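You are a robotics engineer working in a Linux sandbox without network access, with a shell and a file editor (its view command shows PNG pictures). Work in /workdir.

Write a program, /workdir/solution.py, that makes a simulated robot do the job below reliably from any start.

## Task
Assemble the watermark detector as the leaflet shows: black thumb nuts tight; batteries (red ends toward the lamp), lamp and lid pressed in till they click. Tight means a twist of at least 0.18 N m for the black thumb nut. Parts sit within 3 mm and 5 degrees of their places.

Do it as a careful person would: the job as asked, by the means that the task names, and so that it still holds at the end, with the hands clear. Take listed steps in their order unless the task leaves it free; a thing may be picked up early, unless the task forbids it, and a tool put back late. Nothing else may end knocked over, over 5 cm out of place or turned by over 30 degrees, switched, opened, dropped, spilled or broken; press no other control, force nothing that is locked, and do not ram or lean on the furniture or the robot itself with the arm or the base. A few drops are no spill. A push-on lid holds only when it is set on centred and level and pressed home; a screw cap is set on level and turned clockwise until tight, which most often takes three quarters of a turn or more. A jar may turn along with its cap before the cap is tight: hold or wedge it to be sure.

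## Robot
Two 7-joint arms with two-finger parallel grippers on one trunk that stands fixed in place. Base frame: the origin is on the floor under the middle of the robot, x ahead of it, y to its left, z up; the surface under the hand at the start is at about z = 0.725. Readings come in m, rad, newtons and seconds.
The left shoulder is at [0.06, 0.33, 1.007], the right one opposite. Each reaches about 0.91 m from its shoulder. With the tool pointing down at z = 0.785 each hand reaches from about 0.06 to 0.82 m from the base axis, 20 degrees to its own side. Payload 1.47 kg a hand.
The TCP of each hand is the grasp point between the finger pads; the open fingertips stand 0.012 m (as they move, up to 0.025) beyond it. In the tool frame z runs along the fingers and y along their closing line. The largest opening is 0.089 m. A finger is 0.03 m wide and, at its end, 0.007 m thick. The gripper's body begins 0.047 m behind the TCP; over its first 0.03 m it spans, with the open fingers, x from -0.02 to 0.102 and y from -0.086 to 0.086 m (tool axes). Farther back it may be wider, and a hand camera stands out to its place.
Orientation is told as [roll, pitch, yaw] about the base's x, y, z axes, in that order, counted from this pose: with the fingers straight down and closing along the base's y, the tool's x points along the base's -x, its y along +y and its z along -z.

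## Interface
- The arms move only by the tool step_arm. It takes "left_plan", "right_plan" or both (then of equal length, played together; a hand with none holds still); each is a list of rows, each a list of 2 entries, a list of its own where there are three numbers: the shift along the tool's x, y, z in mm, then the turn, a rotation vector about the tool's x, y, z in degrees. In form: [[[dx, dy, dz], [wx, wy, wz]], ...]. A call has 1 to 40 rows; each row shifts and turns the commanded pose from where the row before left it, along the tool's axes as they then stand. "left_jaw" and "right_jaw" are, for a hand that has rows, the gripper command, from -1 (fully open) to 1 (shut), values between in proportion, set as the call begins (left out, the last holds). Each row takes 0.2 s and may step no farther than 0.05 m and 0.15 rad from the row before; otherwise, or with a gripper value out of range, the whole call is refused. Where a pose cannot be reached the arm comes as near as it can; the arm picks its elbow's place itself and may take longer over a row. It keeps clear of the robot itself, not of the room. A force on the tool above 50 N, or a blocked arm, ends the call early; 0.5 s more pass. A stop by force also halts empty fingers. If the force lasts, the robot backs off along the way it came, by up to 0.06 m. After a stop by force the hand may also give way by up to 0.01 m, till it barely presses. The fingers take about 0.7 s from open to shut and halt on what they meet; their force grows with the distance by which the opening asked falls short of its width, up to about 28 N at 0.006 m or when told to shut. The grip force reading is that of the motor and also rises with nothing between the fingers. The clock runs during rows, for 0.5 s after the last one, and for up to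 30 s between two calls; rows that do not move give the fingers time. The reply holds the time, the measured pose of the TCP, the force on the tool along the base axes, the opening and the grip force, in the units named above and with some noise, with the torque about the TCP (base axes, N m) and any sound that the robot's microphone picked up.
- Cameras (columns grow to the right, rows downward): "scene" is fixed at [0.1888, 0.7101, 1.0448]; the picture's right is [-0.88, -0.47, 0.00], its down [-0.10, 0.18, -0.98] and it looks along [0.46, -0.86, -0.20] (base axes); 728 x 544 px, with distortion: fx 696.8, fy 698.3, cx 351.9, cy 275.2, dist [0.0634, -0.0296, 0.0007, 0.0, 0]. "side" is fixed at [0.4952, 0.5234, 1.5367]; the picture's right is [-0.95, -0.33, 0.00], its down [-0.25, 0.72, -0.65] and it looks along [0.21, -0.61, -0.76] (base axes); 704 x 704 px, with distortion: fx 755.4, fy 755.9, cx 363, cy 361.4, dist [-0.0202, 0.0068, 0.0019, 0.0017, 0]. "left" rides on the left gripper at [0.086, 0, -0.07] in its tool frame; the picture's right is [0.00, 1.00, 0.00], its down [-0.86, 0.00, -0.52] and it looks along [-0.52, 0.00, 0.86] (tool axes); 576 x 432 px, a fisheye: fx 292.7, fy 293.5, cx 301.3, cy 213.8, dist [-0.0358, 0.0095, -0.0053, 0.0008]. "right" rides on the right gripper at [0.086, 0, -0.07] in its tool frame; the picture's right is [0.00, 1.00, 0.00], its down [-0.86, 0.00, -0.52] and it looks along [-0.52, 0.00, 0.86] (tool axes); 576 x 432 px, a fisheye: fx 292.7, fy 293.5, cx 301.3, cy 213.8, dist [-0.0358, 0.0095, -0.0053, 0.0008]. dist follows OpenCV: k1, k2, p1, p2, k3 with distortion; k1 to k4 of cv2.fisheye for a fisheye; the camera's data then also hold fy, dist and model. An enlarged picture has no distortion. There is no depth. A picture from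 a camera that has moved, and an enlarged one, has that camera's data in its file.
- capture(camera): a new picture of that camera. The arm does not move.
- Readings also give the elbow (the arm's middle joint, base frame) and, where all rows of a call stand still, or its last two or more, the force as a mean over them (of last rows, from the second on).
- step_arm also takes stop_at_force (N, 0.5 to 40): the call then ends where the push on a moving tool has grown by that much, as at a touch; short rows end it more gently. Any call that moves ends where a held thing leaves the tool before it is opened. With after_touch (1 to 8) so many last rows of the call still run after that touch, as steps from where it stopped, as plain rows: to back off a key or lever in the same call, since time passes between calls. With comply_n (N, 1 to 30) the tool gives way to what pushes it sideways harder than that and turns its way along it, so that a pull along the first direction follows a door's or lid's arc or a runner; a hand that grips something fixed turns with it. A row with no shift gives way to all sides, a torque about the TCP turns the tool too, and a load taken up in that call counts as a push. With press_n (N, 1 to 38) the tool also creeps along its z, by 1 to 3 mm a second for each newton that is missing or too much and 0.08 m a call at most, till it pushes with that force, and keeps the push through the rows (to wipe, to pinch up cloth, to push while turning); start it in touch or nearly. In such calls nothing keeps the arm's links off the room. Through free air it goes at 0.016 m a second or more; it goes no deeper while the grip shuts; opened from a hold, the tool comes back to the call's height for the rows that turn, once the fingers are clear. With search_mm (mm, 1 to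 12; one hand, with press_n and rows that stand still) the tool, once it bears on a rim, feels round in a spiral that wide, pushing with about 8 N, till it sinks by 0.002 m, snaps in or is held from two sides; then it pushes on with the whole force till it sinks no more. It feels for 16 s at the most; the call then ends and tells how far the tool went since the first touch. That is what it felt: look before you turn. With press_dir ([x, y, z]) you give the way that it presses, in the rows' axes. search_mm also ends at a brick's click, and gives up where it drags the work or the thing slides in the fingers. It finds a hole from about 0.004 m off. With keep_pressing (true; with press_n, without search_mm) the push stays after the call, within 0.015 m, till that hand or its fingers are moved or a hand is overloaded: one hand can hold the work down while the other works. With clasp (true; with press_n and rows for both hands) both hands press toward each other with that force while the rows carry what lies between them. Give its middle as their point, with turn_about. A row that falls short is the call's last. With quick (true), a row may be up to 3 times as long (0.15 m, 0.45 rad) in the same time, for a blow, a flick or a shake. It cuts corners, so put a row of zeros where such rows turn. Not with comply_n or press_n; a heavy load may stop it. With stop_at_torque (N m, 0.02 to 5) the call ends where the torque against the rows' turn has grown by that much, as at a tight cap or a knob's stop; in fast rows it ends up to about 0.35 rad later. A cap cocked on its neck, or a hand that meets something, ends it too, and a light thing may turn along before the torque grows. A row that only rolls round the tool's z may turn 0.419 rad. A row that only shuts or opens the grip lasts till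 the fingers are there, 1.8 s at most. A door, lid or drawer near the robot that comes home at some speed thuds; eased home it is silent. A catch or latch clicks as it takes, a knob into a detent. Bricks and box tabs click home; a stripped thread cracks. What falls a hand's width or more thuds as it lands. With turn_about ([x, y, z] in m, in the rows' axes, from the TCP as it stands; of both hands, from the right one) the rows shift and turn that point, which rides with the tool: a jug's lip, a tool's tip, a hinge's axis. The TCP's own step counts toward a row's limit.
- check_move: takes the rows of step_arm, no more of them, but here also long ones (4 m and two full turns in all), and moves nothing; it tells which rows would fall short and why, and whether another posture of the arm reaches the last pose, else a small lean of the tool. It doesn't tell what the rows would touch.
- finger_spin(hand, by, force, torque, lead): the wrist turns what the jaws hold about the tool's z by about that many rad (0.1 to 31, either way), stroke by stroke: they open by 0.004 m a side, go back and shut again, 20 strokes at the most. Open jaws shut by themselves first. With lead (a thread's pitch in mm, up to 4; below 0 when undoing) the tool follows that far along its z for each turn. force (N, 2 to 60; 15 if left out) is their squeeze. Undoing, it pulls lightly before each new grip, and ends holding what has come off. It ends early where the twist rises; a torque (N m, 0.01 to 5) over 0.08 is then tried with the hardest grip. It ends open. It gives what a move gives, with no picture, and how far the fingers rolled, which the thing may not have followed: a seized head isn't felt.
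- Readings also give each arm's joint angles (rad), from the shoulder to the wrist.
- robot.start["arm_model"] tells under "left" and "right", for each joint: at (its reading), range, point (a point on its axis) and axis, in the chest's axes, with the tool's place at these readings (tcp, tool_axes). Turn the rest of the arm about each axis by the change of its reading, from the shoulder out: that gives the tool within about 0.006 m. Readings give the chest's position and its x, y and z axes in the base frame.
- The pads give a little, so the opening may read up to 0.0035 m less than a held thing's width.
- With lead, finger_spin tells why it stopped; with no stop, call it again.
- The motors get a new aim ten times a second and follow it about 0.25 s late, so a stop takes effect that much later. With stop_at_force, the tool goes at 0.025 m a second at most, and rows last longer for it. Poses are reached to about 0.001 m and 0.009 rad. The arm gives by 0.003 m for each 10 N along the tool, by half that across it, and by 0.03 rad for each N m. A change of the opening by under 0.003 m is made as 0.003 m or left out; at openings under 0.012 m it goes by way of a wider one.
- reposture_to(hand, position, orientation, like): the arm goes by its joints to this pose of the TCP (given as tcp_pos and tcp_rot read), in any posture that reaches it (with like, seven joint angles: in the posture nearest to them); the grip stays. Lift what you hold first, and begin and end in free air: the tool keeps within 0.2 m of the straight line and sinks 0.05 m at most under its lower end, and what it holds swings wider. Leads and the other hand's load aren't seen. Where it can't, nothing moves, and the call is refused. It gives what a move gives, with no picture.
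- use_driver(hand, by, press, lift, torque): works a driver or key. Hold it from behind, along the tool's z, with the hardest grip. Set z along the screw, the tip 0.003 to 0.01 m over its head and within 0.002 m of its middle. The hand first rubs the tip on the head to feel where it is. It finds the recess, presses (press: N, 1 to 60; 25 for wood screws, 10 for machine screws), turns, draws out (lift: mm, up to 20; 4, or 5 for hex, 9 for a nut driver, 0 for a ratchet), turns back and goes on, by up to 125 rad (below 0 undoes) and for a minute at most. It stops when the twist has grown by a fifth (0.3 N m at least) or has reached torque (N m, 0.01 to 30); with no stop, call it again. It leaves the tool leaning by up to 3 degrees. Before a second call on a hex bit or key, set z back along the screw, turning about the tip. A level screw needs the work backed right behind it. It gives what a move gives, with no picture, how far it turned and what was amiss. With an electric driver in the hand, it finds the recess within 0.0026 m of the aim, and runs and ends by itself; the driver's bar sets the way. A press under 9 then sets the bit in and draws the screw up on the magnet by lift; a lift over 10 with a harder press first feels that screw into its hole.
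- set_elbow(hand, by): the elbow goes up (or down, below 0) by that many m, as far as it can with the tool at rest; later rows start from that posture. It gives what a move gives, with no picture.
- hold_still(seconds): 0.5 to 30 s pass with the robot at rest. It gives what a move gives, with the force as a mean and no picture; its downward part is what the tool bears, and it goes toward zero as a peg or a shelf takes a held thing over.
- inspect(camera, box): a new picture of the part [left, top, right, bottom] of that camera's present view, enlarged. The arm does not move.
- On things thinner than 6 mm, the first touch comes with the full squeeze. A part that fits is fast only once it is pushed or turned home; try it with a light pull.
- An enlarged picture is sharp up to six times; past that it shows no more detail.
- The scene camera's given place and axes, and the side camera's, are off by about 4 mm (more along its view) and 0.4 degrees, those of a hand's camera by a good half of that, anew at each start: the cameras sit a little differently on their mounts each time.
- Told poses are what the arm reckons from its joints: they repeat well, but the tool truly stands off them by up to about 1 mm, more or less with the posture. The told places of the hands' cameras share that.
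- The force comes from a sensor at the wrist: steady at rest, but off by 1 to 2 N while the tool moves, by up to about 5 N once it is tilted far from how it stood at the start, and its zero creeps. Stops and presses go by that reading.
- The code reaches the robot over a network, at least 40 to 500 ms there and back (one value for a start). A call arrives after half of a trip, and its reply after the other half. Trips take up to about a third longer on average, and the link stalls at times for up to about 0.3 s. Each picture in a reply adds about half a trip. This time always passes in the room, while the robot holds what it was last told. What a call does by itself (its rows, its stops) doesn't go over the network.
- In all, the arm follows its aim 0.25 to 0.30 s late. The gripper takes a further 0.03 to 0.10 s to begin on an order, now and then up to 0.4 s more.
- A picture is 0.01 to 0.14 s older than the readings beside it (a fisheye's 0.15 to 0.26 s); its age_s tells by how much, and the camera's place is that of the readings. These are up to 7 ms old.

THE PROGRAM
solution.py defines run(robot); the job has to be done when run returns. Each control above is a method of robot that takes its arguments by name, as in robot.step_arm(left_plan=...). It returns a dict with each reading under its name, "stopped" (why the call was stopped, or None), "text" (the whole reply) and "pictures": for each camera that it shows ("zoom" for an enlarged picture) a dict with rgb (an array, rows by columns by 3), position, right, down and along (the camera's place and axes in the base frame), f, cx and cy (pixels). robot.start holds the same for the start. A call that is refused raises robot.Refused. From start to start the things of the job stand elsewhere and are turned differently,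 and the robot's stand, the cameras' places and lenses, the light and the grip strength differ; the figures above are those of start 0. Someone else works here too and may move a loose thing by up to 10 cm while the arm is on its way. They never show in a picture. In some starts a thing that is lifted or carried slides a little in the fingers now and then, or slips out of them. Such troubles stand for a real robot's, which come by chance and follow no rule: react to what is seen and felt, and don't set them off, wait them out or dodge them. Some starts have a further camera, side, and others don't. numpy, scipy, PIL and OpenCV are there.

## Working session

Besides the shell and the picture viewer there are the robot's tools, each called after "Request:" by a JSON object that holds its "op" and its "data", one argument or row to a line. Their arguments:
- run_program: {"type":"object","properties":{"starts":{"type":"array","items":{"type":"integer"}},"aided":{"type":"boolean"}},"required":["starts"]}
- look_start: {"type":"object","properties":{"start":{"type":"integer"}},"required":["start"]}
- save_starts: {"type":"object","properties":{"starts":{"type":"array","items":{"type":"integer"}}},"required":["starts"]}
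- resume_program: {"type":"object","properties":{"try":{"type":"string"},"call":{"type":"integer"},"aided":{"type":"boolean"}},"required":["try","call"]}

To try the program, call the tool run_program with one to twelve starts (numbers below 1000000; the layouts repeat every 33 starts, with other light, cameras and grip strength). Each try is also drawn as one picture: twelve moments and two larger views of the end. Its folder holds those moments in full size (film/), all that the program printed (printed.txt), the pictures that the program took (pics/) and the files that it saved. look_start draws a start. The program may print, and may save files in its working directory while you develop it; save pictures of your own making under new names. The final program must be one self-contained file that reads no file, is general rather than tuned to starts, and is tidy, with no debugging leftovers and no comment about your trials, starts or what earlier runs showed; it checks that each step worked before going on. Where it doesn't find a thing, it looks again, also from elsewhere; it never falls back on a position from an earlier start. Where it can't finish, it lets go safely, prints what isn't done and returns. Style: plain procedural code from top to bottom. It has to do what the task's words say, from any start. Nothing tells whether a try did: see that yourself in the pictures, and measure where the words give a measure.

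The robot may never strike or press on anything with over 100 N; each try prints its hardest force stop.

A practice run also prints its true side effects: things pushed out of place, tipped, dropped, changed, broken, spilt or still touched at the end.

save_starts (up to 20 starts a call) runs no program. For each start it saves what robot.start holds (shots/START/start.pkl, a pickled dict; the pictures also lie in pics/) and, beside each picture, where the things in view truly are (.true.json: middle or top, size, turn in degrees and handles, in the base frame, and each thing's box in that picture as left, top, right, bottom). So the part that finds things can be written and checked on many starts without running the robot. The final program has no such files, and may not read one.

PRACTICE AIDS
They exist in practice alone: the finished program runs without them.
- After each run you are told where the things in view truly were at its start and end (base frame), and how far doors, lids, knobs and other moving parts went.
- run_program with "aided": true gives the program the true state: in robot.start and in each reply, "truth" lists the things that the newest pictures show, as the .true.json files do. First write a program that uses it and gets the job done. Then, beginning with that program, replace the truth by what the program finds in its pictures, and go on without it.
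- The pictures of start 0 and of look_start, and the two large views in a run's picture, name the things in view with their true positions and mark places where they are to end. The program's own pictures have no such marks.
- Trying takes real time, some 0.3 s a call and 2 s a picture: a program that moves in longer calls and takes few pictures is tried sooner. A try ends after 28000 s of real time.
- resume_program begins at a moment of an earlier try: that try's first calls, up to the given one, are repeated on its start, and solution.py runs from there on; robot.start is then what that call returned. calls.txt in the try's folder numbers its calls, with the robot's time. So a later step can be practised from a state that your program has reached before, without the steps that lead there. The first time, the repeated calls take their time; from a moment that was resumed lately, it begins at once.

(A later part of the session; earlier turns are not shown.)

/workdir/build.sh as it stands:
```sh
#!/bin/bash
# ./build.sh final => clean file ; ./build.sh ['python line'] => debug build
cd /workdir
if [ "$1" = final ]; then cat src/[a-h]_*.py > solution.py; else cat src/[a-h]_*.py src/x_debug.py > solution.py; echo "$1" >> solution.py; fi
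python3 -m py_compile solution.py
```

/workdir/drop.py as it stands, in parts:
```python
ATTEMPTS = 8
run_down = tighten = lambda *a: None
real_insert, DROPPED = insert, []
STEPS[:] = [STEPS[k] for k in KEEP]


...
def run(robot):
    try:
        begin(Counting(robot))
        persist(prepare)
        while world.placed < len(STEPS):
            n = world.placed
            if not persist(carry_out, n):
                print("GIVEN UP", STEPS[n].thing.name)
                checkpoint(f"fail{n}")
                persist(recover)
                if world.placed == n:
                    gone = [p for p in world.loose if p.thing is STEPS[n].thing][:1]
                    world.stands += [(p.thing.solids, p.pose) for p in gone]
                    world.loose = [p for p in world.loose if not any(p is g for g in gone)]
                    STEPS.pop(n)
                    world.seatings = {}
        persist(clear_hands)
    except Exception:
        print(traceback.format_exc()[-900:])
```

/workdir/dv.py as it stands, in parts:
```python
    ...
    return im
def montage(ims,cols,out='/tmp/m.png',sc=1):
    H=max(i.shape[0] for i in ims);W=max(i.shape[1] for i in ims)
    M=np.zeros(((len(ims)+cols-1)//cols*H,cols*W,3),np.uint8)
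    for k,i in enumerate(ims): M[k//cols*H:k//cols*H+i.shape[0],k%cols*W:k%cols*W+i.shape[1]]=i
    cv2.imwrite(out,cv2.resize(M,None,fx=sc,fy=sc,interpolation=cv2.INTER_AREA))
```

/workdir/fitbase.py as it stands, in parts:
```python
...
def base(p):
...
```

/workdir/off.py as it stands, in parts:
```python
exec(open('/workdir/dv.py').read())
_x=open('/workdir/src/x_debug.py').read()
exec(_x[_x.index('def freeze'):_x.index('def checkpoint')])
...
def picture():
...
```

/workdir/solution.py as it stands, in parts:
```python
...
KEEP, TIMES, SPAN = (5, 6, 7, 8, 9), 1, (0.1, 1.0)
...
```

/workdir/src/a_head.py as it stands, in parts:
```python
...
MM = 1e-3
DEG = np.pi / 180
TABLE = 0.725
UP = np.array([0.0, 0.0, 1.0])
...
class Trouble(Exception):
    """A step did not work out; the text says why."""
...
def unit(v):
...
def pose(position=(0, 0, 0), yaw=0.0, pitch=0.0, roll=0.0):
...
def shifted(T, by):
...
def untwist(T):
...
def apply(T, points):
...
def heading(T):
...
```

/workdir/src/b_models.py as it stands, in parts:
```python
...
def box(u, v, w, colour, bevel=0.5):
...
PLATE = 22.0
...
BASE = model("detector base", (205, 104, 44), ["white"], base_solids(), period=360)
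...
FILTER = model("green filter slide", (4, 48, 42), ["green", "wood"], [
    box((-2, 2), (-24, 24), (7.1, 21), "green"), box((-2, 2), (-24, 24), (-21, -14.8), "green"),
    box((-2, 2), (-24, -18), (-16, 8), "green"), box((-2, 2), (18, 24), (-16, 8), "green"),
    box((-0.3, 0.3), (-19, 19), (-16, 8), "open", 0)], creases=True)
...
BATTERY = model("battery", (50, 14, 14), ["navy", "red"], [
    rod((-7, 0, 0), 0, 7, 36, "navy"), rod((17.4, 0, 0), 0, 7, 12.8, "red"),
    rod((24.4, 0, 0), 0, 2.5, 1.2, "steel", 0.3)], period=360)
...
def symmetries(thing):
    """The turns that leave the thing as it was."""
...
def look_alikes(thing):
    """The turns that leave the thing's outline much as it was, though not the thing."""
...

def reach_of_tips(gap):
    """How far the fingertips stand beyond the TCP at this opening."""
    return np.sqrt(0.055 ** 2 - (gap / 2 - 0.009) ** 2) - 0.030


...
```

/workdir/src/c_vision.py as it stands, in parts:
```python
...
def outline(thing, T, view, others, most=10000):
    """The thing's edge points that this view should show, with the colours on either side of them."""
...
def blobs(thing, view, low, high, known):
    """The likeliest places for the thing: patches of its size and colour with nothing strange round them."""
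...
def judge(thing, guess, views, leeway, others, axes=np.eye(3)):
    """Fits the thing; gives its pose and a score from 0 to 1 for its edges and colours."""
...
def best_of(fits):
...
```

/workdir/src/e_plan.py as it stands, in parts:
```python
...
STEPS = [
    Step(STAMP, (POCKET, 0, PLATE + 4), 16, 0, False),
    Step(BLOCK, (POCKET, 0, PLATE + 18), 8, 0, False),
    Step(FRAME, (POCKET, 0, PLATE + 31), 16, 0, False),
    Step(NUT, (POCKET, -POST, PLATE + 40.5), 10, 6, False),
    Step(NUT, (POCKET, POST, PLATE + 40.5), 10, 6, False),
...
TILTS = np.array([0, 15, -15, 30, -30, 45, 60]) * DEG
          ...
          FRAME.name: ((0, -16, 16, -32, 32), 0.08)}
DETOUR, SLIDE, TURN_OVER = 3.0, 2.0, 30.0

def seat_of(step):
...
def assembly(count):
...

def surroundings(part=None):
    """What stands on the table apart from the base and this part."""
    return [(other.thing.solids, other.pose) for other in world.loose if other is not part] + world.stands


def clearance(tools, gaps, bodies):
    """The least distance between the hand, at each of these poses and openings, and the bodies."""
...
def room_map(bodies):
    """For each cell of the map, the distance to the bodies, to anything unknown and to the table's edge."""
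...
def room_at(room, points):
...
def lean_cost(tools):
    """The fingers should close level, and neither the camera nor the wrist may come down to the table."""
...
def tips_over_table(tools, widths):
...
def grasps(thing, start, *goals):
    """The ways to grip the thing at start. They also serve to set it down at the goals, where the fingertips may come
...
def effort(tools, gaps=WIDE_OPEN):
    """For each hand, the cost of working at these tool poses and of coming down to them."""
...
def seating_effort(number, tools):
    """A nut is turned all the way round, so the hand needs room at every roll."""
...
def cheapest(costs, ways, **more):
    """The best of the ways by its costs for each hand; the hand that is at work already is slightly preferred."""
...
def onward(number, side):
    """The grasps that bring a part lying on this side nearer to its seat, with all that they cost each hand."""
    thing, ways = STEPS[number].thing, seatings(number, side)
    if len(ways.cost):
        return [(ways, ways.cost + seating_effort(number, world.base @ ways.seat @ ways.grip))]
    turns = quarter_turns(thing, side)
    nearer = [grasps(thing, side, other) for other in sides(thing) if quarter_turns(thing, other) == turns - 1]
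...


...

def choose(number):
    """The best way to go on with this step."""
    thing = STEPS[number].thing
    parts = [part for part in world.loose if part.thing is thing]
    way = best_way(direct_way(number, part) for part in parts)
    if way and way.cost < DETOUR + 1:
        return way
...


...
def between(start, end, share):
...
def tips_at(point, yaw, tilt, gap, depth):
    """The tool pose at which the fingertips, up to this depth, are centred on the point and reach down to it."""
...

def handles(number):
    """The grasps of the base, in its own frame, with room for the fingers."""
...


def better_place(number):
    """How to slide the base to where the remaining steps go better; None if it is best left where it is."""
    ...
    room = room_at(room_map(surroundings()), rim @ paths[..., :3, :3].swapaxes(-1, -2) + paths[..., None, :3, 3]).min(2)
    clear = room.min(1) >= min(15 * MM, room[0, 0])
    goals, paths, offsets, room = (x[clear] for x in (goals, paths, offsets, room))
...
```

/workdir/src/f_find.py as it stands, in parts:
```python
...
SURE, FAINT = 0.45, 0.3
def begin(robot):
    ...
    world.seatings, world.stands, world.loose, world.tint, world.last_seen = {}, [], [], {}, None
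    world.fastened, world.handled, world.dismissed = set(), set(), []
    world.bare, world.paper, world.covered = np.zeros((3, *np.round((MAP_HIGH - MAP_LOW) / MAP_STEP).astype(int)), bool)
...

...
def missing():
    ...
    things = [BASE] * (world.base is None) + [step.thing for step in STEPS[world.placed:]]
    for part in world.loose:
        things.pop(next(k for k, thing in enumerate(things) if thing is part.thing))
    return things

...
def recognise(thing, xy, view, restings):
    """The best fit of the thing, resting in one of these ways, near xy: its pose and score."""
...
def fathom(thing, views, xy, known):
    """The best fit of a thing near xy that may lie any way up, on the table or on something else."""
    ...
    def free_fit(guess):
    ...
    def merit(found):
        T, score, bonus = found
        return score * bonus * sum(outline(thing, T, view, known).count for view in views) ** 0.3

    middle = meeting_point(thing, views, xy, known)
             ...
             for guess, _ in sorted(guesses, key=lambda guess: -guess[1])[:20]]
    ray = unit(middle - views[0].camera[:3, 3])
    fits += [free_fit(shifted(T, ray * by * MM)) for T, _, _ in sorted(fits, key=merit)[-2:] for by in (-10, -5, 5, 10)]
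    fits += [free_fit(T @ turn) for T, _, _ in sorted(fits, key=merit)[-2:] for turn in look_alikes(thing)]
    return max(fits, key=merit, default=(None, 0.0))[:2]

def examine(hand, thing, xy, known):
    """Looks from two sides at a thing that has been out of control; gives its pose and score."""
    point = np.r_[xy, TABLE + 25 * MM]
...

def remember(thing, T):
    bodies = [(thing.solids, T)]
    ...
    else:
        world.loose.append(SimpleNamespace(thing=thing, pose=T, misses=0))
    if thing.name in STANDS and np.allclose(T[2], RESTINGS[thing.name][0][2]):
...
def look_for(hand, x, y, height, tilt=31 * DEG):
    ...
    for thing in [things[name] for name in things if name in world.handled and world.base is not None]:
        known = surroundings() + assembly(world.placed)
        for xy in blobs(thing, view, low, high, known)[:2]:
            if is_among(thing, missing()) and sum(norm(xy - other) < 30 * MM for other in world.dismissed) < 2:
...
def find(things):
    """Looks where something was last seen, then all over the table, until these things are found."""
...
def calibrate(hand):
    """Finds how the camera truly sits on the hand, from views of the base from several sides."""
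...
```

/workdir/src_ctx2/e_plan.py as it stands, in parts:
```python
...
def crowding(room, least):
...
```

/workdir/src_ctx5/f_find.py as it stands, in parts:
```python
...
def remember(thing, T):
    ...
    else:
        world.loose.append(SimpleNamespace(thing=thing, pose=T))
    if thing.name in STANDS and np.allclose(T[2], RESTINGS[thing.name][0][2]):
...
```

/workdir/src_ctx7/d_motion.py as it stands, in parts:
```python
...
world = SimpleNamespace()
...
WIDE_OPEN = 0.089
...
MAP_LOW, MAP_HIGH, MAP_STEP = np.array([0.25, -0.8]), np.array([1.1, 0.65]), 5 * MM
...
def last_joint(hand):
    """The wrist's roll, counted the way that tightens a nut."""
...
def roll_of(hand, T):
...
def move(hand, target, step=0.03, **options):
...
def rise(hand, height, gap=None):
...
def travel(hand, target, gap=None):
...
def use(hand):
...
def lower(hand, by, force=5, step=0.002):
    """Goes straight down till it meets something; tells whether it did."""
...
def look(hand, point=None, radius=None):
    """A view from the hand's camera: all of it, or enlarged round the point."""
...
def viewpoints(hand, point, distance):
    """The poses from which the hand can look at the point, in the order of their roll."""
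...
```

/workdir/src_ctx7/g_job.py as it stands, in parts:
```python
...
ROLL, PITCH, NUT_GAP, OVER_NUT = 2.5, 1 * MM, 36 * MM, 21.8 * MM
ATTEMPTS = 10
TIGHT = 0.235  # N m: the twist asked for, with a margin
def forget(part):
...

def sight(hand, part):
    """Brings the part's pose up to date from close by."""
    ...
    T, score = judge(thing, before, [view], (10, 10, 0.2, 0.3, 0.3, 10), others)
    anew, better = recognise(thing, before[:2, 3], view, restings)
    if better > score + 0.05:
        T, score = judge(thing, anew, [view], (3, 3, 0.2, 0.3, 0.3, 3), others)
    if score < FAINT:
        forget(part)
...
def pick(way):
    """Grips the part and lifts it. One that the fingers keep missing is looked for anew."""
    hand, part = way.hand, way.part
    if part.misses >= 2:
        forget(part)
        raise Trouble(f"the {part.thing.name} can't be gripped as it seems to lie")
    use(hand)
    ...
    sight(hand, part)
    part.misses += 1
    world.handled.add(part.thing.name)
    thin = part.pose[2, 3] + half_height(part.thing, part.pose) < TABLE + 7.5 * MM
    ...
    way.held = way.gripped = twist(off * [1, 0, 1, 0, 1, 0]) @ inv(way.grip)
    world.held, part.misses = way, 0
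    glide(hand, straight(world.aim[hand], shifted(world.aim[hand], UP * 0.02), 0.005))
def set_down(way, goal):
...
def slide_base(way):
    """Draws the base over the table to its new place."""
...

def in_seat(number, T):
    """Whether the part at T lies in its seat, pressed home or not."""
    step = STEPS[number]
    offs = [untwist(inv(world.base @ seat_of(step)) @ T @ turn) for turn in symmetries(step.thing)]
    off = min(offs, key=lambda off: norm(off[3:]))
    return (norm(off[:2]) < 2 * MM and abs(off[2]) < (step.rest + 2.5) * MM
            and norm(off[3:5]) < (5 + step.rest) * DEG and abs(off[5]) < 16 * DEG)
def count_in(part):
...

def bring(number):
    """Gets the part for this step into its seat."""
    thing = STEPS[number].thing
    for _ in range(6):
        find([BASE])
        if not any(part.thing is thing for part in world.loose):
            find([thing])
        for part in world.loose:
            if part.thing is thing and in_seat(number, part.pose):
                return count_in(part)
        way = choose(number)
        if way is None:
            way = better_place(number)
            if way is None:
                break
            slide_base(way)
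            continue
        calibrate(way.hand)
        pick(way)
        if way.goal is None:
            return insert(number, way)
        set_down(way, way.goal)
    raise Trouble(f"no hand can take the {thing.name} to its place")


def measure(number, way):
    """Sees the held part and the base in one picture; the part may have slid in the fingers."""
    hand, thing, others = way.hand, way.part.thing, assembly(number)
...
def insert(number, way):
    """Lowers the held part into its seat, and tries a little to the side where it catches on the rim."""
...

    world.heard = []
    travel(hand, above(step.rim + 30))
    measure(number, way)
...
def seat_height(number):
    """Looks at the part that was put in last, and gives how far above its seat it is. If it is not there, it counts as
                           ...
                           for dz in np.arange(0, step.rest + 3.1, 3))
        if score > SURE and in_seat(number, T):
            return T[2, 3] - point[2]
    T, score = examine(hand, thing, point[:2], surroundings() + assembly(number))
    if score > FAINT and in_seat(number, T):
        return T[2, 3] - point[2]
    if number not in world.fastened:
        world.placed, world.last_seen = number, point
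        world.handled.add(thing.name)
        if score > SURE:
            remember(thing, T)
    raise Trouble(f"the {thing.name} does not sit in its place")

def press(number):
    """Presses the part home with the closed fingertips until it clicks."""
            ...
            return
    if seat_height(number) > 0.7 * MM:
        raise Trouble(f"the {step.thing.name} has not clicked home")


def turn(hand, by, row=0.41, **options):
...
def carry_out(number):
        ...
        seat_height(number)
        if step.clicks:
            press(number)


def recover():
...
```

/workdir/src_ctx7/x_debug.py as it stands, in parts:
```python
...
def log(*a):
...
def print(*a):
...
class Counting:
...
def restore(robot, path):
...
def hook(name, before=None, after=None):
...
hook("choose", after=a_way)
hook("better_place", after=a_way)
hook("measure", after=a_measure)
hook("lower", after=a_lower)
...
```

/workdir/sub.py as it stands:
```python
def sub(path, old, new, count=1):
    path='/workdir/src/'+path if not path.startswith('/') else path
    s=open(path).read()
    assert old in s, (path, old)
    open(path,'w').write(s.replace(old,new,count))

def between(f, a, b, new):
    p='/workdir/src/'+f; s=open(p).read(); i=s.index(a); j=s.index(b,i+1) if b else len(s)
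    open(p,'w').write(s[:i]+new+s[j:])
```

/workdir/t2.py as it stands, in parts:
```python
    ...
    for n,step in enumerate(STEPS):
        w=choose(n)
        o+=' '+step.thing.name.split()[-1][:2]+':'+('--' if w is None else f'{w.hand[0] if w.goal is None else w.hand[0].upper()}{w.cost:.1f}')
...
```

```bash
cd /workdir && python3 - <<'EOF'
from sub import *
sub('f_find.py','''    ray = unit(middle - views[0].camera[:3, 3])
    fits += [free_fit(shifted(T, ray * by * MM)) for T, _, _ in sorted(fits, key=merit)[-2:] for by in (-10, -5, 5, 10)]
''','')
sub('f_find.py','''        return score * bonus * sum(outline(thing, T, view, known).count for view in views) ** 0.3
''','''        shown = sum(outline(thing, T, view, known).count for view in views)
        return score * bonus * shown ** 0.3 * np.exp(-5 * buried(apply(T, thing.edges[:, :3]), known).mean())
''')
sub('b_models.py','''def reach_of_tips(gap):''','''def buried(points, bodies):
    """Which of the points lie well inside the bodies or the table."""
    inside = points[..., 2] < TABLE - 1.2 * MM
    for solids, T in bodies:
        local = apply(inv(T), points)
        for s in solids:
            inside |= (np.abs(local - s.centre) < s.half - 1.2 * MM).all(-1)
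    return inside


def reach_of_tips(gap):''')
between('f_find.py','def examine(','def remember(','''def examine(hand, thing, xy, count):
    """Looks from two sides at a thing that has been out of control, with so many parts in the base; gives its pose and
    score."""
    point = np.r_[xy, TABLE + 25 * MM]
    targets, views = viewpoints(hand, point, 0.21), []
    if not len(targets):
        return None, 0.0
    calibrate(hand)
    rolls = roll_of(hand, targets)
    first = np.abs(rolls - last_joint(hand)).argmin()
    for target in targets[[first, np.abs(np.abs(rolls - rolls[first]) - 2).argmin()]]:
        travel(hand, target, WIDE_OPEN)
        views.append(look(hand, point, norm(thing.half) + 35 * MM))
    return fathom(thing, views, xy, surroundings() + assembly(count))


''')
sub('f_find.py','''        known = surroundings() + assembly(world.placed)
        for xy in blobs(thing, view, low, high, known)[:2]:''','''        for xy in blobs(thing, view, low, high, surroundings() + assembly(world.placed))[:2]:''')
sub('f_find.py','examine(hand, thing, xy, known)\n                if score','examine(hand, thing, xy, world.placed)\n                if score')
sub('g_job.py','examine(hand, thing, point[:2], surroundings() + assembly(number))','examine(hand, thing, point[:2], number)')
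sub('f_find.py','SimpleNamespace(thing=thing, pose=T, misses=0)','SimpleNamespace(thing=thing, pose=T)')
sub('f_find.py','world.fastened, world.handled, world.dismissed = set(), set(), []','world.fastened, world.handled, world.dismissed, world.misses = set(), set(), [], 0')
sub('x_debug.py','''    for part in world.loose:
        part.misses = 0
''','''    world.misses = 0
''')
# sight with look-alikes
sub('g_job.py','''    anew, better = recognise(thing, before[:2, 3], view, restings)
''','''    anew, better = recognise(thing, before[:2, 3], view, restings)
    if thing.name in world.handled:
        anew, better = best_of([(anew, better), turned_fit(thing, T, view, others)])
''')
sub('g_job.py','''def sight(hand, part):''','''def turned_fit(thing, T, view, others):
    """The best fit of the thing near T, whichever way round it lies."""
    return best_of(judge(thing, T @ turn, [view], (3, 3, 1, 1, 1, 3), others) for turn in look_alikes(thing))


def sight(hand, part):''')
sub('g_job.py','''        if score > SURE and in_seat(number, T):
''','''        if in_seat(number, T) and score > max(SURE, 0.8 * turned_fit(thing, T, view, assembly(number))[1]):
''')
sub('g_job.py','''    if part.misses >= 2:
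        forget(part)
''','''    world.misses += 1
    if world.misses == 3:
        world.handled.add(part.thing.name)
        forget(part)
''')
sub('g_job.py','''    part.misses += 1
''','')
sub('g_job.py','world.held, part.misses = way, 0','world.held, world.misses = way, 0')
between('g_job.py','def bring(','def measure(','''def bring(number):
    """Gets the part for this step into its seat. Of two alike, one that has fallen onto the base goes first."""
    thing = STEPS[number].thing
    for _ in range(8):
        find([BASE, thing])
        parts = [part for part in world.loose if part.thing is thing]
        parts = [part for part in parts if over_base(part.pose[:3, 3])] or parts
        for part in parts:
            if in_seat(number, part.pose):
                return count_in(part)
        way = choose(number, parts)
        if way and world.misses < 5:
            calibrate(way.hand)
            pick(way)
            if way.goal is None:
                return insert(number, way)
            set_down(way, way.goal)
            continue
        slide = None if way or over_base(parts[0].pose[:3, 3]) else better_place(number)
        if slide:
            slide_base(slide)
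        else:
            shove(number, way.part if way else parts[0])
    raise Trouble(f"the {thing.name} does not get to its place")


''')
sub('g_job.py','''def in_seat(number, T):
    """Whether the part at T lies in its seat, pressed home or not."""
    step = STEPS[number]
    offs = [untwist(inv(world.base @ seat_of(step)) @ T @ turn) for turn in symmetries(step.thing)]
    off = min(offs, key=lambda off: norm(off[3:]))
    return''','''def shove(number, part):
    """Pushes a part that can't be gripped where it lies; afterwards it and the base are looked at anew."""
    way = shoving(number, part)
    if way is None:
        raise Trouble(f"no hand can get at the {part.thing.name}")
    hand = way.hand
    calibrate(hand)
    use(hand)
    travel(hand, shifted(way.start, UP * 0.05), 0.0)
    part.pose, world.calibrated, world.misses = shifted(part.pose, way.shift / 2), [], 0
    world.handled.add(part.thing.name)
    forget(part)
    if lower(hand, 0.053 if tips_over_table(way.start, 0.0) < 2 * MM else 0.05, 4, 0.003):
        move(hand, shifted(world.aim[hand], UP * 0.8 * MM))
    move(hand, shifted(world.aim[hand], way.shift), 0.004, stop_at_force=12, settle=1)
    move(hand, shifted(world.aim[hand], -unit(way.shift) * 4 * MM))
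    rise(hand, 0.05)


def in_seat(number, T):
    """Whether the part at T lies in its seat, pressed home or not."""
    step, off = STEPS[number], off_seat(number, T)
    return''')
sub('e_plan.py','''def surroundings(part=None):''','''def over_base(point):
    return np.all(np.abs(apply(inv(world.base), point)[:2]) < BASE.half[:2])


def off_seat(number, T):
    """The shift and the turn by which the part at T is off its seat."""
    step = STEPS[number]
    offs = [untwist(inv(world.base @ seat_of(step)) @ T @ turn) for turn in symmetries(step.thing)]
    return min(offs, key=lambda off: norm(off[3:]))


def surroundings(part=None):''')
sub('e_plan.py','''def choose(number):
    """The best way to go on with this step."""
    thing = STEPS[number].thing
    parts = [part for part in world.loose if part.thing is thing]
''','''def choose(number, parts):
    """The best way to go on with this step, with one of these parts."""
    thing = STEPS[number].thing
''')
sub('e_plan.py','clear = room.min(1) >= min(15 * MM, room[0, 0])','clear = room[:, 1:].min(1) >= np.clip(room[0, 0], MAP_STEP, 15 * MM)')
sub('e_plan.py','''def handles(number):''','''def shoving(number, part):
    """How the closed fingertips can push the part on: into its seat if it lies nearly there, else to where it has room.
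    It is kept away from the switch. None if there is no way."""
    bodies, middle, off = surroundings(part) + assembly(number), part.pose[:3, 3], off_seat(number, part.pose)
    points = apply(part.pose, np.array(list(product(np.linspace(-1, 1, 7), repeat=3))) * part.thing.half)
    shifts = np.array([pose(yaw=heading(world.base) + turn)[:3, 0] * length * MM
                       for turn in np.arange(0, 360, 15) * DEG for length in (30, 50, 75, 100, 130)])
    swept = points + shifts[:, None, None] * np.linspace(0, 1, 14)[:, None, None]
    room = room_at(room_map(bodies), swept[:, -1]).min(1)
    costs = (60 * buried(swept, bodies + [([ABOVE_SWITCH], world.base)]).mean(2).max(1) + 10 * norm(shifts, axis=1)
             + 0.15 * np.maximum(45 - room / MM, 0) + np.where(room > 0, 0, np.inf))
    if 1.5 * MM < norm(off[:2]) < 12 * MM and norm(off[3:]) < 20 * DEG:
        shifts, costs = np.r_[shifts, [world.base[:3, :2] @ -off[:2]]], np.r_[costs, -10]
    rows = []
    for k in np.argsort(costs)[:40]:
        ahead = unit(shifts[k])
        path = points[np.abs((points - middle) @ np.cross(UP, ahead)) < 15.5 * MM]
        rear = ((path - middle) @ ahead).min()
        top = path[(path - middle) @ ahead < rear + 4 * MM, 2].max()
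        for depth, spare, side, tilt in product((4, 7, 13), (11, 18), (-90, 90), TILTS[:5]):
            tips = np.r_[(middle + ahead * (rear - spare * MM))[:2], max(top - depth * MM, TABLE + MM)]
            start = tips_at(tips, np.arctan2(ahead[1], ahead[0]) + side * DEG, tilt, 0.0, 0.5 * MM)
            rows.append((start, shifts[k] + ahead * (5 + spare - 11) * MM, costs[k] + 8 / depth + 0.05 * spare))
    start, shift, cost = map(np.array, zip(*rows))
    tools = np.array([[shifted(T, by * share) for T, by in zip(start, shift)] for share in np.linspace(0, 1, 6)])
    room = np.min([clearance(at, 0.0, bodies) for at in tools]
                  + [clearance(start, 0.0, [(part.thing.solids, part.pose)])], 0)
    cost += 3 * lean_cost(start) + crowding(room, MM)
    return cheapest(cost + effort(tools, 0.0).max(1), SimpleNamespace(start=start, shift=shift))


def handles(number):''')
sub('e_plan.py','''DETOUR, SLIDE, TURN_OVER''','''ABOVE_SWITCH = box((-50, -29), (-48, -32), (PLATE, PLATE + 40), "red")
DETOUR, SLIDE, TURN_OVER''')
sub('x_debug.py','''hook("better_place", after=a_way)''','''hook("better_place", after=a_way)
hook("shoving", after=lambda w, n, part: log("  SHOVE", part.thing.name, part.pose[:3, 3] * 1000, w and (w.hand, round(w.cost, 2), w.start[:3, 3] * 1000, w.shift * 1000)))''')
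EOF
cat > t19.py <<'EOF'
exec(open('/workdir/off.py').read())
full=list(STEPS); ims=[]
for f,keep,n in [('032_start88/cp_fail0.pk',(5,6,7,8,9),0),('032_start88/cp_fail2.pk',(6,7,8,9),2),('031_start69/cp_fail1.pk',(0,1,2,3,4),1)]+eval(sys.argv[1] if sys.argv[1:] else '[]'):
    STEPS[:]=[full[k] for k in keep]; restore(f); 
    parts=[p for p in world.loose if p.thing is STEPS[n].thing]; part=parts[0]
    t=time.time(); w=choose(n,parts); t1=time.time(); s=shoving(n,part)
    print(f,part.thing.name,part.pose[:3,3]*1000,'choose',w and round(w.cost,1),'%.0fs'%(t1-t),'shove',s and (s.hand,round(s.cost,1),s.start[:3,3]*1000,s.start[:3,2],s.shift*1000),'%.0fs'%(time.time()-t1))
    im=cv2.resize(picture().copy(),None,fx=3,fy=3,interpolation=cv2.INTER_NEAREST)
    def px(p): c=(p[:2]-MAP_LOW)/MAP_STEP; return (int((world.bare.shape[1]-0.5-c[1])*3),int((world.bare.shape[0]-0.5-c[0])*3))
    if s: cv2.arrowedLine(im,px(s.start[:3,3]),px(s.start[:3,3]+s.shift),(255,255,255),2)
    ims.append(im)
montage(ims,2,sc=0.8)
EOF
ls runs/031*/cp_fail* runs/032*/cp_fail*; python3 t19.py
```

```text
runs/032_start72/cp_fail3.pk
runs/032_start88/cp_fail0.pk
runs/032_start88/cp_fail2.pk
runs/032_start91/cp_fail1.pk
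runs/032_start91/cp_fail2.pk
032_start88/cp_fail0.pk green filter slide [ 556.78 -127.83  727.  ] choose None 1s shove None 3s
032_start88/cp_fail2.pk battery [ 525.46 -144.73  760.55] choose None 1s shove ('right', np.float64(3.8), array([ 492.6 , -148.73,  787.94]), array([ 0.,  0., -1.]), array([140.96,  17.15,   0.  ])) 4sls: cannot access 'runs/031*/cp_fail*': No such file or directory
Traceback (most recent call last):
  File "/workdir/t19.py", line 4, in <module>
    STEPS[:]=[full[k] for k in keep]; restore(f);
                                      ~~~~~~~^^^
  File "<string>", line 5, in restore
FileNotFoundError: [Errno 2] No such file or directory: '/workdir/runs/031_start69/cp_fail1.pk'
```

```bash
cd /workdir && cat > /tmp/d.py <<'EOF'
exec(open('/workdir/off.py').read())
full=list(STEPS)
STEPS[:]=[full[k] for k in (6,7,8,9)]; restore('032_start88/cp_fail2.pk')
part=[p for p in world.loose if p.thing is BATTERY][0]
print(off_seat(2,part.pose)*np.repeat([1000,57.3],3))
STEPS[:]=[full[k] for k in (5,6,7,8,9)]; restore('032_start88/cp_fail0.pk')
for p in world.loose: print(p.thing.name,p.pose[:3,3]*1000,heading(p.pose)/DEG)
restore('032_start88/cp_0.pk'); b0=world.base
restore('032_start88/cp_fail0.pk'); world.base=b0; print(b0[:3,3],heading(b0)/DEG)
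part=[p for p in world.loose if p.thing is FILTER][0]
print(apply(inv(b0),part.pose[:3,3])*1000)
print(choose(0,[part]))
ways=grasps(FILTER,part.pose); bodies=surroundings(part)+assembly(0)
c=clearance(part.pose@ways.grip,ways.width+12*MM,bodies); print(len(c),np.sort(c)[-10:]*1000)
s=shoving(0,part); print(s)
w=better_place(0); print(w and (w.goal[:3,3],heading(w.goal)/DEG))
im=cv2.resize(picture().copy(),None,fx=4,fy=4,interpolation=cv2.INTER_NEAREST)
def px(p): c=(p[:2]-MAP_LOW)/MAP_STEP; return (int((world.bare.shape[1]-0.5-c[1])*4),int((world.bare.shape[0]-0.5-c[0])*4))
if s: cv2.arrowedLine(im,px(s.start[:3,3]),px(s.start[:3,3]+s.shift),(255,255,255),2)
cv2.imwrite('/tmp/m.png',im)
EOF
python3 /tmp/d.py
```

```text
[ 0.77 -0.23  6.62 -7.29  8.29 -1.32]
orange lamp plug [702.33  23.38 741.  ] -44.26374780886888
battery [615.92 150.17 736.  ] -127.26962044376234
battery [657.04 118.77 736.  ] -127.21338573506176
grey battery lid [485.82 -79.04 734.5 ] 178.80477744740145
green filter slide [ 556.78 -127.83  727.  ] -91.10344044584632
[ 0.56 -0.2   0.73] -7.562401173612387
[-9.96 75.32  1.86]
None
78 [2.86 2.92 2.92 2.92 2.92 2.92 3.3  3.3  3.76 3.76]
None
None
```

View /tmp/m.png

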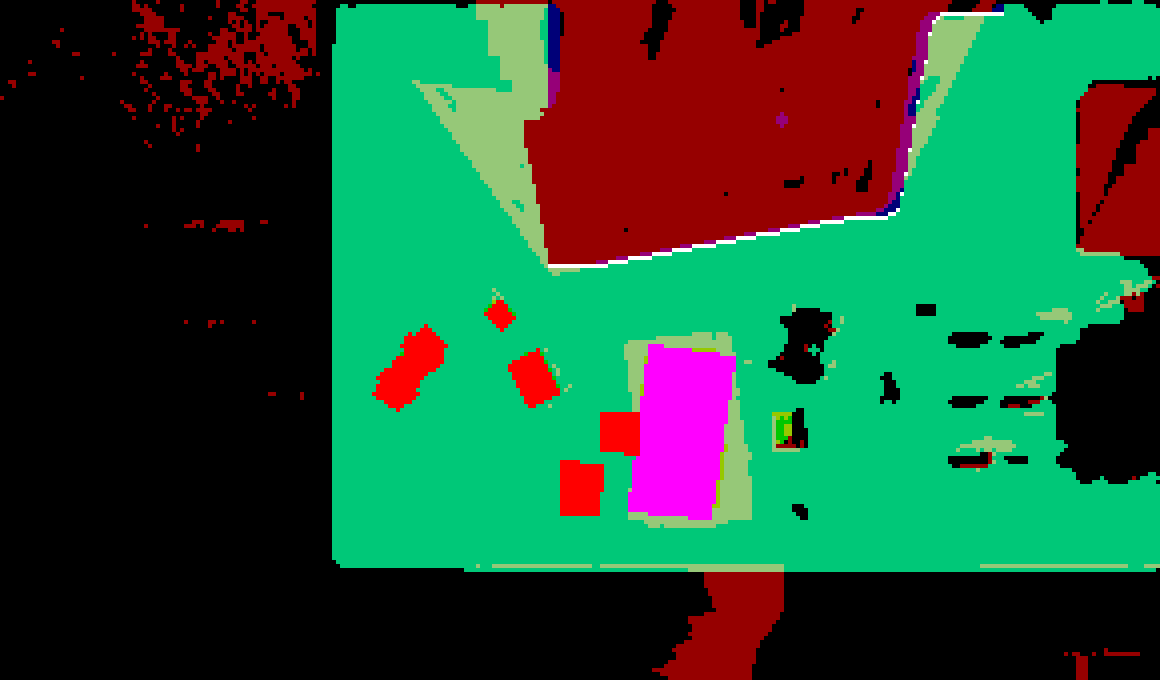

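```bash
cd /workdir && python3 - <<'EOF'
from sub import *
sub('e_plan.py','''    if len(ways.cost):
        return [(ways, ways.cost + seating_effort(number, world.base @ ways.seat @ ways.grip))]
''','''    costs = ways.cost + seating_effort(number, world.base @ ways.seat @ ways.grip)
    if np.isfinite(costs).any():
        return [(ways, costs)]
''')
sub('e_plan.py','''    return min(offs, key=lambda off: norm(off[3:]))
''','''    return min(offs, key=lambda off: norm(off[3:])) * [1, 1, 1, step.thing is not BATTERY, 1, 1]
''')
sub('e_plan.py','(30, 50, 75, 100, 130)','(30, 50, 75, 100, 130, 160)')
between('e_plan.py','    room = room_at(room_map(bodies), swept','    rows = []','''    room, on_top = (room_at(room_map(these), swept[:, -1]).min(1) for these in (bodies, []))
    costs = (60 * buried(swept, bodies + [([ABOVE_SWITCH], world.base)]).mean(2).max(1) + 10 * norm(shifts, axis=1)
             + 0.15 * np.maximum(45 - room / MM, 0) + crowding(on_top, 10 * MM))
    if norm(off[:2]) < 12 * MM and norm(off[3:]) < 20 * DEG:
        inward = unit(np.array([off[4], -off[3]]) * 30 * MM - off[:2]) * max(norm(off[:2]), 2 * MM)
        shifts, costs = np.r_[shifts, [world.base[:3, :2] @ inward]], np.r_[costs, -10]
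''')
# failed press / too many misses
sub('g_job.py','''            if in_seat(number, part.pose):
                return count_in(part)
        way''','''            if in_seat(number, part.pose) and world.misses < 4:
                return count_in(part)
        way''')
sub('g_job.py','''    if number not in world.fastened:
        world.placed, world.last_seen = number, point
        world.handled.add(thing.name)
        if score > SURE:
            remember(thing, T)
    raise''','''    if number not in world.fastened:
        count_out(number)
        if score > SURE:
            remember(thing, T)
    raise''')
sub('g_job.py','''def bring(number):''','''def count_out(number):
    world.placed, world.last_seen = number, (world.base @ seat_of(STEPS[number]))[:3, 3]
    world.handled.add(STEPS[number].thing.name)


def bring(number):''')
sub('g_job.py','''    if seat_height(number) > 0.7 * MM:
''','''    if seat_height(number) > 0.7 * MM:
        world.misses += 2
        count_out(number)
''')
sub('g_job.py','''    step = STEPS[number]
    if world.placed <= number:
        bring(number)''','''    step = STEPS[number]
    if world.placed <= number:
        bring(number)''')
sub('g_job.py','''        if step.clicks:
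            press(number)
''','''        if step.clicks:
            press(number)
    world.misses = 0
''')
sub('g_job.py','ATTEMPTS = 10','ATTEMPTS = 14')
EOF
python3 /tmp/d.py; sed -i "s/,('031_start69\/cp_fail1.pk',(0,1,2,3,4),1)//" t19.py; python3 t19.py
```

```text
[ 0.77 -0.23  6.62 -0.    8.29 -1.32]
orange lamp plug [702.33  23.38 741.  ] -44.26374780886888
battery [615.92 150.17 736.  ] -127.26962044376234
battery [657.04 118.77 736.  ] -127.21338573506176
grey battery lid [485.82 -79.04 734.5 ] 178.80477744740145
green filter slide [ 556.78 -127.83  727.  ] -91.10344044584632
[ 0.56 -0.2   0.73] -7.562401173612387
[-9.96 75.32  1.86]
namespace(grip=array([[-0.  ,  0.  , -1.  ,  0.02],
       [-0.  , -1.  ,  0.  ,  0.  ],
       [-1.  ,  0.  ,  0.  ,  0.  ],
       [ 0.  ,  0.  ,  0.  ,  1.  ]]), width=np.float64(0.048), cost=np.float64(37.79864619998713), part=namespace(thing=namespace(name='green filter slide', half=array([0.  , 0.02, 0.02]), cues=['green', 'wood'], solids=[Solid(centre=array([0.  , 0.  , 0.01]), half=array([0.  , 0.02, 0.01]), colour=12, bevel=0.0005, axis=None), Solid(centre=array([ 0.  ,  0.  , -0.02]), half=array([0.  , 0.02, 0.  ]), colour=12, bevel=0.0005, axis=None), Solid(centre=array([ 0.  , -0.02, -0.  ]), half=array([0.  , 0.  , 0.01]), colour=12, bevel=0.0005, axis=None), Solid(centre=array([ 0.  ,  0.02, -0.  ]), half=array([0.  , 0.  , 0.01]), colour=12, bevel=0.0005, axis=None), Solid(centre=array([ 0.,  0., -0.]), half=array([0.  , 0.02, 0.01]), colour=17, bevel=0.0, axis=None)], edges=array([[-0.  , -0.02,  0.01, ...,  0.  ,  0.  ,  0.  ],
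       [ 0.  , -0.02,  0.01, ...,  0.  ,  0.  ,  0.  ],
       [ 0.  , -0.02,  0.01, ...,  0.  ,  0.  ,  0.  ],
       ...,
       [ 0.  ,  0.02,  0.  , ...,  0.  ,  0.  ,  4.  ],
       [ 0.  ,  0.02,  0.01, ...,  0.  ,  0.  ,  4.  ],
       [ 0.  ,  0.02,  0.01, ...,  0.  ,  0.  ,  4.  ]], shape=(504, 15)), creases=True, period=3.141592653589793), pose=array([[-0.  ,  1.  ,  0.02,  0.56],
       [-0.  , -0.02,  1.  , -0.13],
       [ 1.  ,  0.  ,  0.  ,  0.73],
       [ 0.  ,  0.  ,  0.  ,  1.  ]]), misses=0), goal=array([[-0.  ,  0.98,  0.17,  0.57],
       [-0.  , -0.17,  0.98, -0.1 ],
       [ 1.  ,  0.  ,  0.  ,  0.73],
       [ 0.  ,  0.  ,  0.  ,  1.  ]]), hand='right')
78 [2.86 2.92 2.92 2.92 2.92 2.92 3.3  3.3  3.76 3.76]
namespace(start=array([[ 0.13,  0.99,  0.  ,  0.52],
       [ 0.99, -0.13,  0.  , -0.12],
       [ 0.  ,  0.  , -1.  ,  0.75],
       [ 0.  ,  0.  ,  0.  ,  1.  ]]), shift=array([ 0.16, -0.02, -0.  ]), hand='right', cost=np.float64(6.236232404413625))
None
032_start88/cp_fail0.pk green filter slide [ 556.78 -127.83  727.  ] choose None 1s shove None 2s
032_start88/cp_fail2.pk battery [ 525.46 -144.73  760.55] choose None 1s shove ('right', np.float64(-7.8), array([ 496.68, -111.14,  789.13]), array([ 0.,  0., -1.]), array([  9.11, -10.63,  -0.  ])) 3s
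```

```bash
cd /workdir && python3 - <<'EOF'
from sub import *
sub('g_job.py','''    world.heard = []
    travel(hand, above''','''    travel(hand, above''')
sub('g_job.py','''            press(number)
    world.misses = 0
''','''            press(number)
    world.misses, world.heard = 0, []
''')
sub('/workdir/drop.py','ATTEMPTS = 8','ATTEMPTS = 9')
sub('/workdir/drop.py','''                    world.seatings = {}
''','''                    world.seatings = {}
                world.misses = 0
''')
sub('/workdir/drop.py','''    try:
        begin(Counting(robot))
''','''    try:
        STEPS[:] = [STEPS[k] for k in KEEP[int(robot.start["left_tcp_pos"][0] * 10000) % len(KEEP)]]
        begin(Counting(robot))
''')
sub('/workdir/drop.py','''STEPS[:] = [STEPS[k] for k in KEEP]
''','')
EOF
grep -n "choose(" *.py | head; sed -i 's/choose(n)/choose(n,[p for p in world.loose if p.thing is STEPS[n].thing])/' t2.py; cat t2.py | head -40
./build.sh "$(echo 'KEEP, TIMES, SPAN = [(5, 6, 7, 8, 9), (0, 1, 2, 3, 4)], 1, (0.1, 1.0)'; cat drop.py)"
```

```text
solution.py:1109:def choose(number):
solution.py:1542:        way = choose(number)
t19.py:6:    t=time.time(); w=choose(n,parts); t1=time.time(); s=shoving(n,part)
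t2.py:28:        w=choose(n)
import sys,pickle,time,glob
exec(''.join(open(f).read() for f in sorted(glob.glob('/workdir/src/[a-f]_*.py'))))
from tab import truth
ALL={t.name:t for t in (BASE,STAMP,BLOCK,FRAME,NUT,FILTER,LAMP,BATTERY,LID)}
def setup(s):
    d=pickle.load(open(f'shots/{s}/start.pkl','rb')); cache=getattr(world,'seatings',{}); begin(SimpleNamespace(start=d)); world.seatings=cache
    for f in glob.glob(f'runs/020_start{s+33}/survey.pkl'):
        for v in pickle.load(open(f,'rb')): note_table(make_view(v['pic'],v['tool'],0.0888,np.eye(4),v['tint']))
    for t in truth(s):
        if t['name'] in ALL: remember(ALL[t['name']],pose((*t['centre'][:2],0),t['yaw']*DEG)@RESTINGS[t['name']][0])
    note_table(make_view(d['pictures']['left'],tool('left'),0.0888,np.eye(4)))
def picture():
    im=np.stack([world.bare*120,(room_map(surroundings()+assembly(0))>0)*200,world.paper*150],-1).astype(np.uint8)
    for j,x in enumerate(world.leaflets):
        if x<1.09: im[int((x-MAP_LOW[0])/MAP_STEP),j]=255
    im[footprint(assembly(0))]=(255,0,255)
    return im[::-1,::-1]
if __name__=='__main__':
  ims=[]
  for s in map(int,sys.argv[1:]):
    setup(s); t0=time.time(); o=f'{s} {outlook(0,world.base[None])[0]:.1f}'
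    for _ in range(2):
        w=better_place(0)
        if not w: break
        o+=f' SLIDE {w.hand[0]}{w.cost:.1f} {np.round((w.goal-world.base)[:2,3]*1000)} {wrap(heading(w.goal)-heading(world.base))/DEG:.0f}'; world.base=w.goal
    ims.append(picture()); o+=f' {time.time()-t0:.0f}s'
    for n,step in enumerate(STEPS):
        w=choose(n,[p for p in world.loose if p.thing is STEPS[n].thing])
        o+=' '+step.thing.name.split()[-1][:2]+':'+('--' if w is None else f'{w.hand[0] if w.goal is None else w.hand[0].upper()}{w.cost:.1f}')
        if w: world.loose[:]=[p for p in world.loose if p is not w.part]
    print(o,f'{time.time()-t0:.0f}s',flush=True)
  print([len(v.cost) for v in world.seatings.values()])
  while len(ims)%6: ims.append(ims[0]*0)
  cv2.imwrite('/tmp/m.png',np.vstack([np.hstack(ims[i:i+6]) for i in range(0,len(ims),6)]))
```

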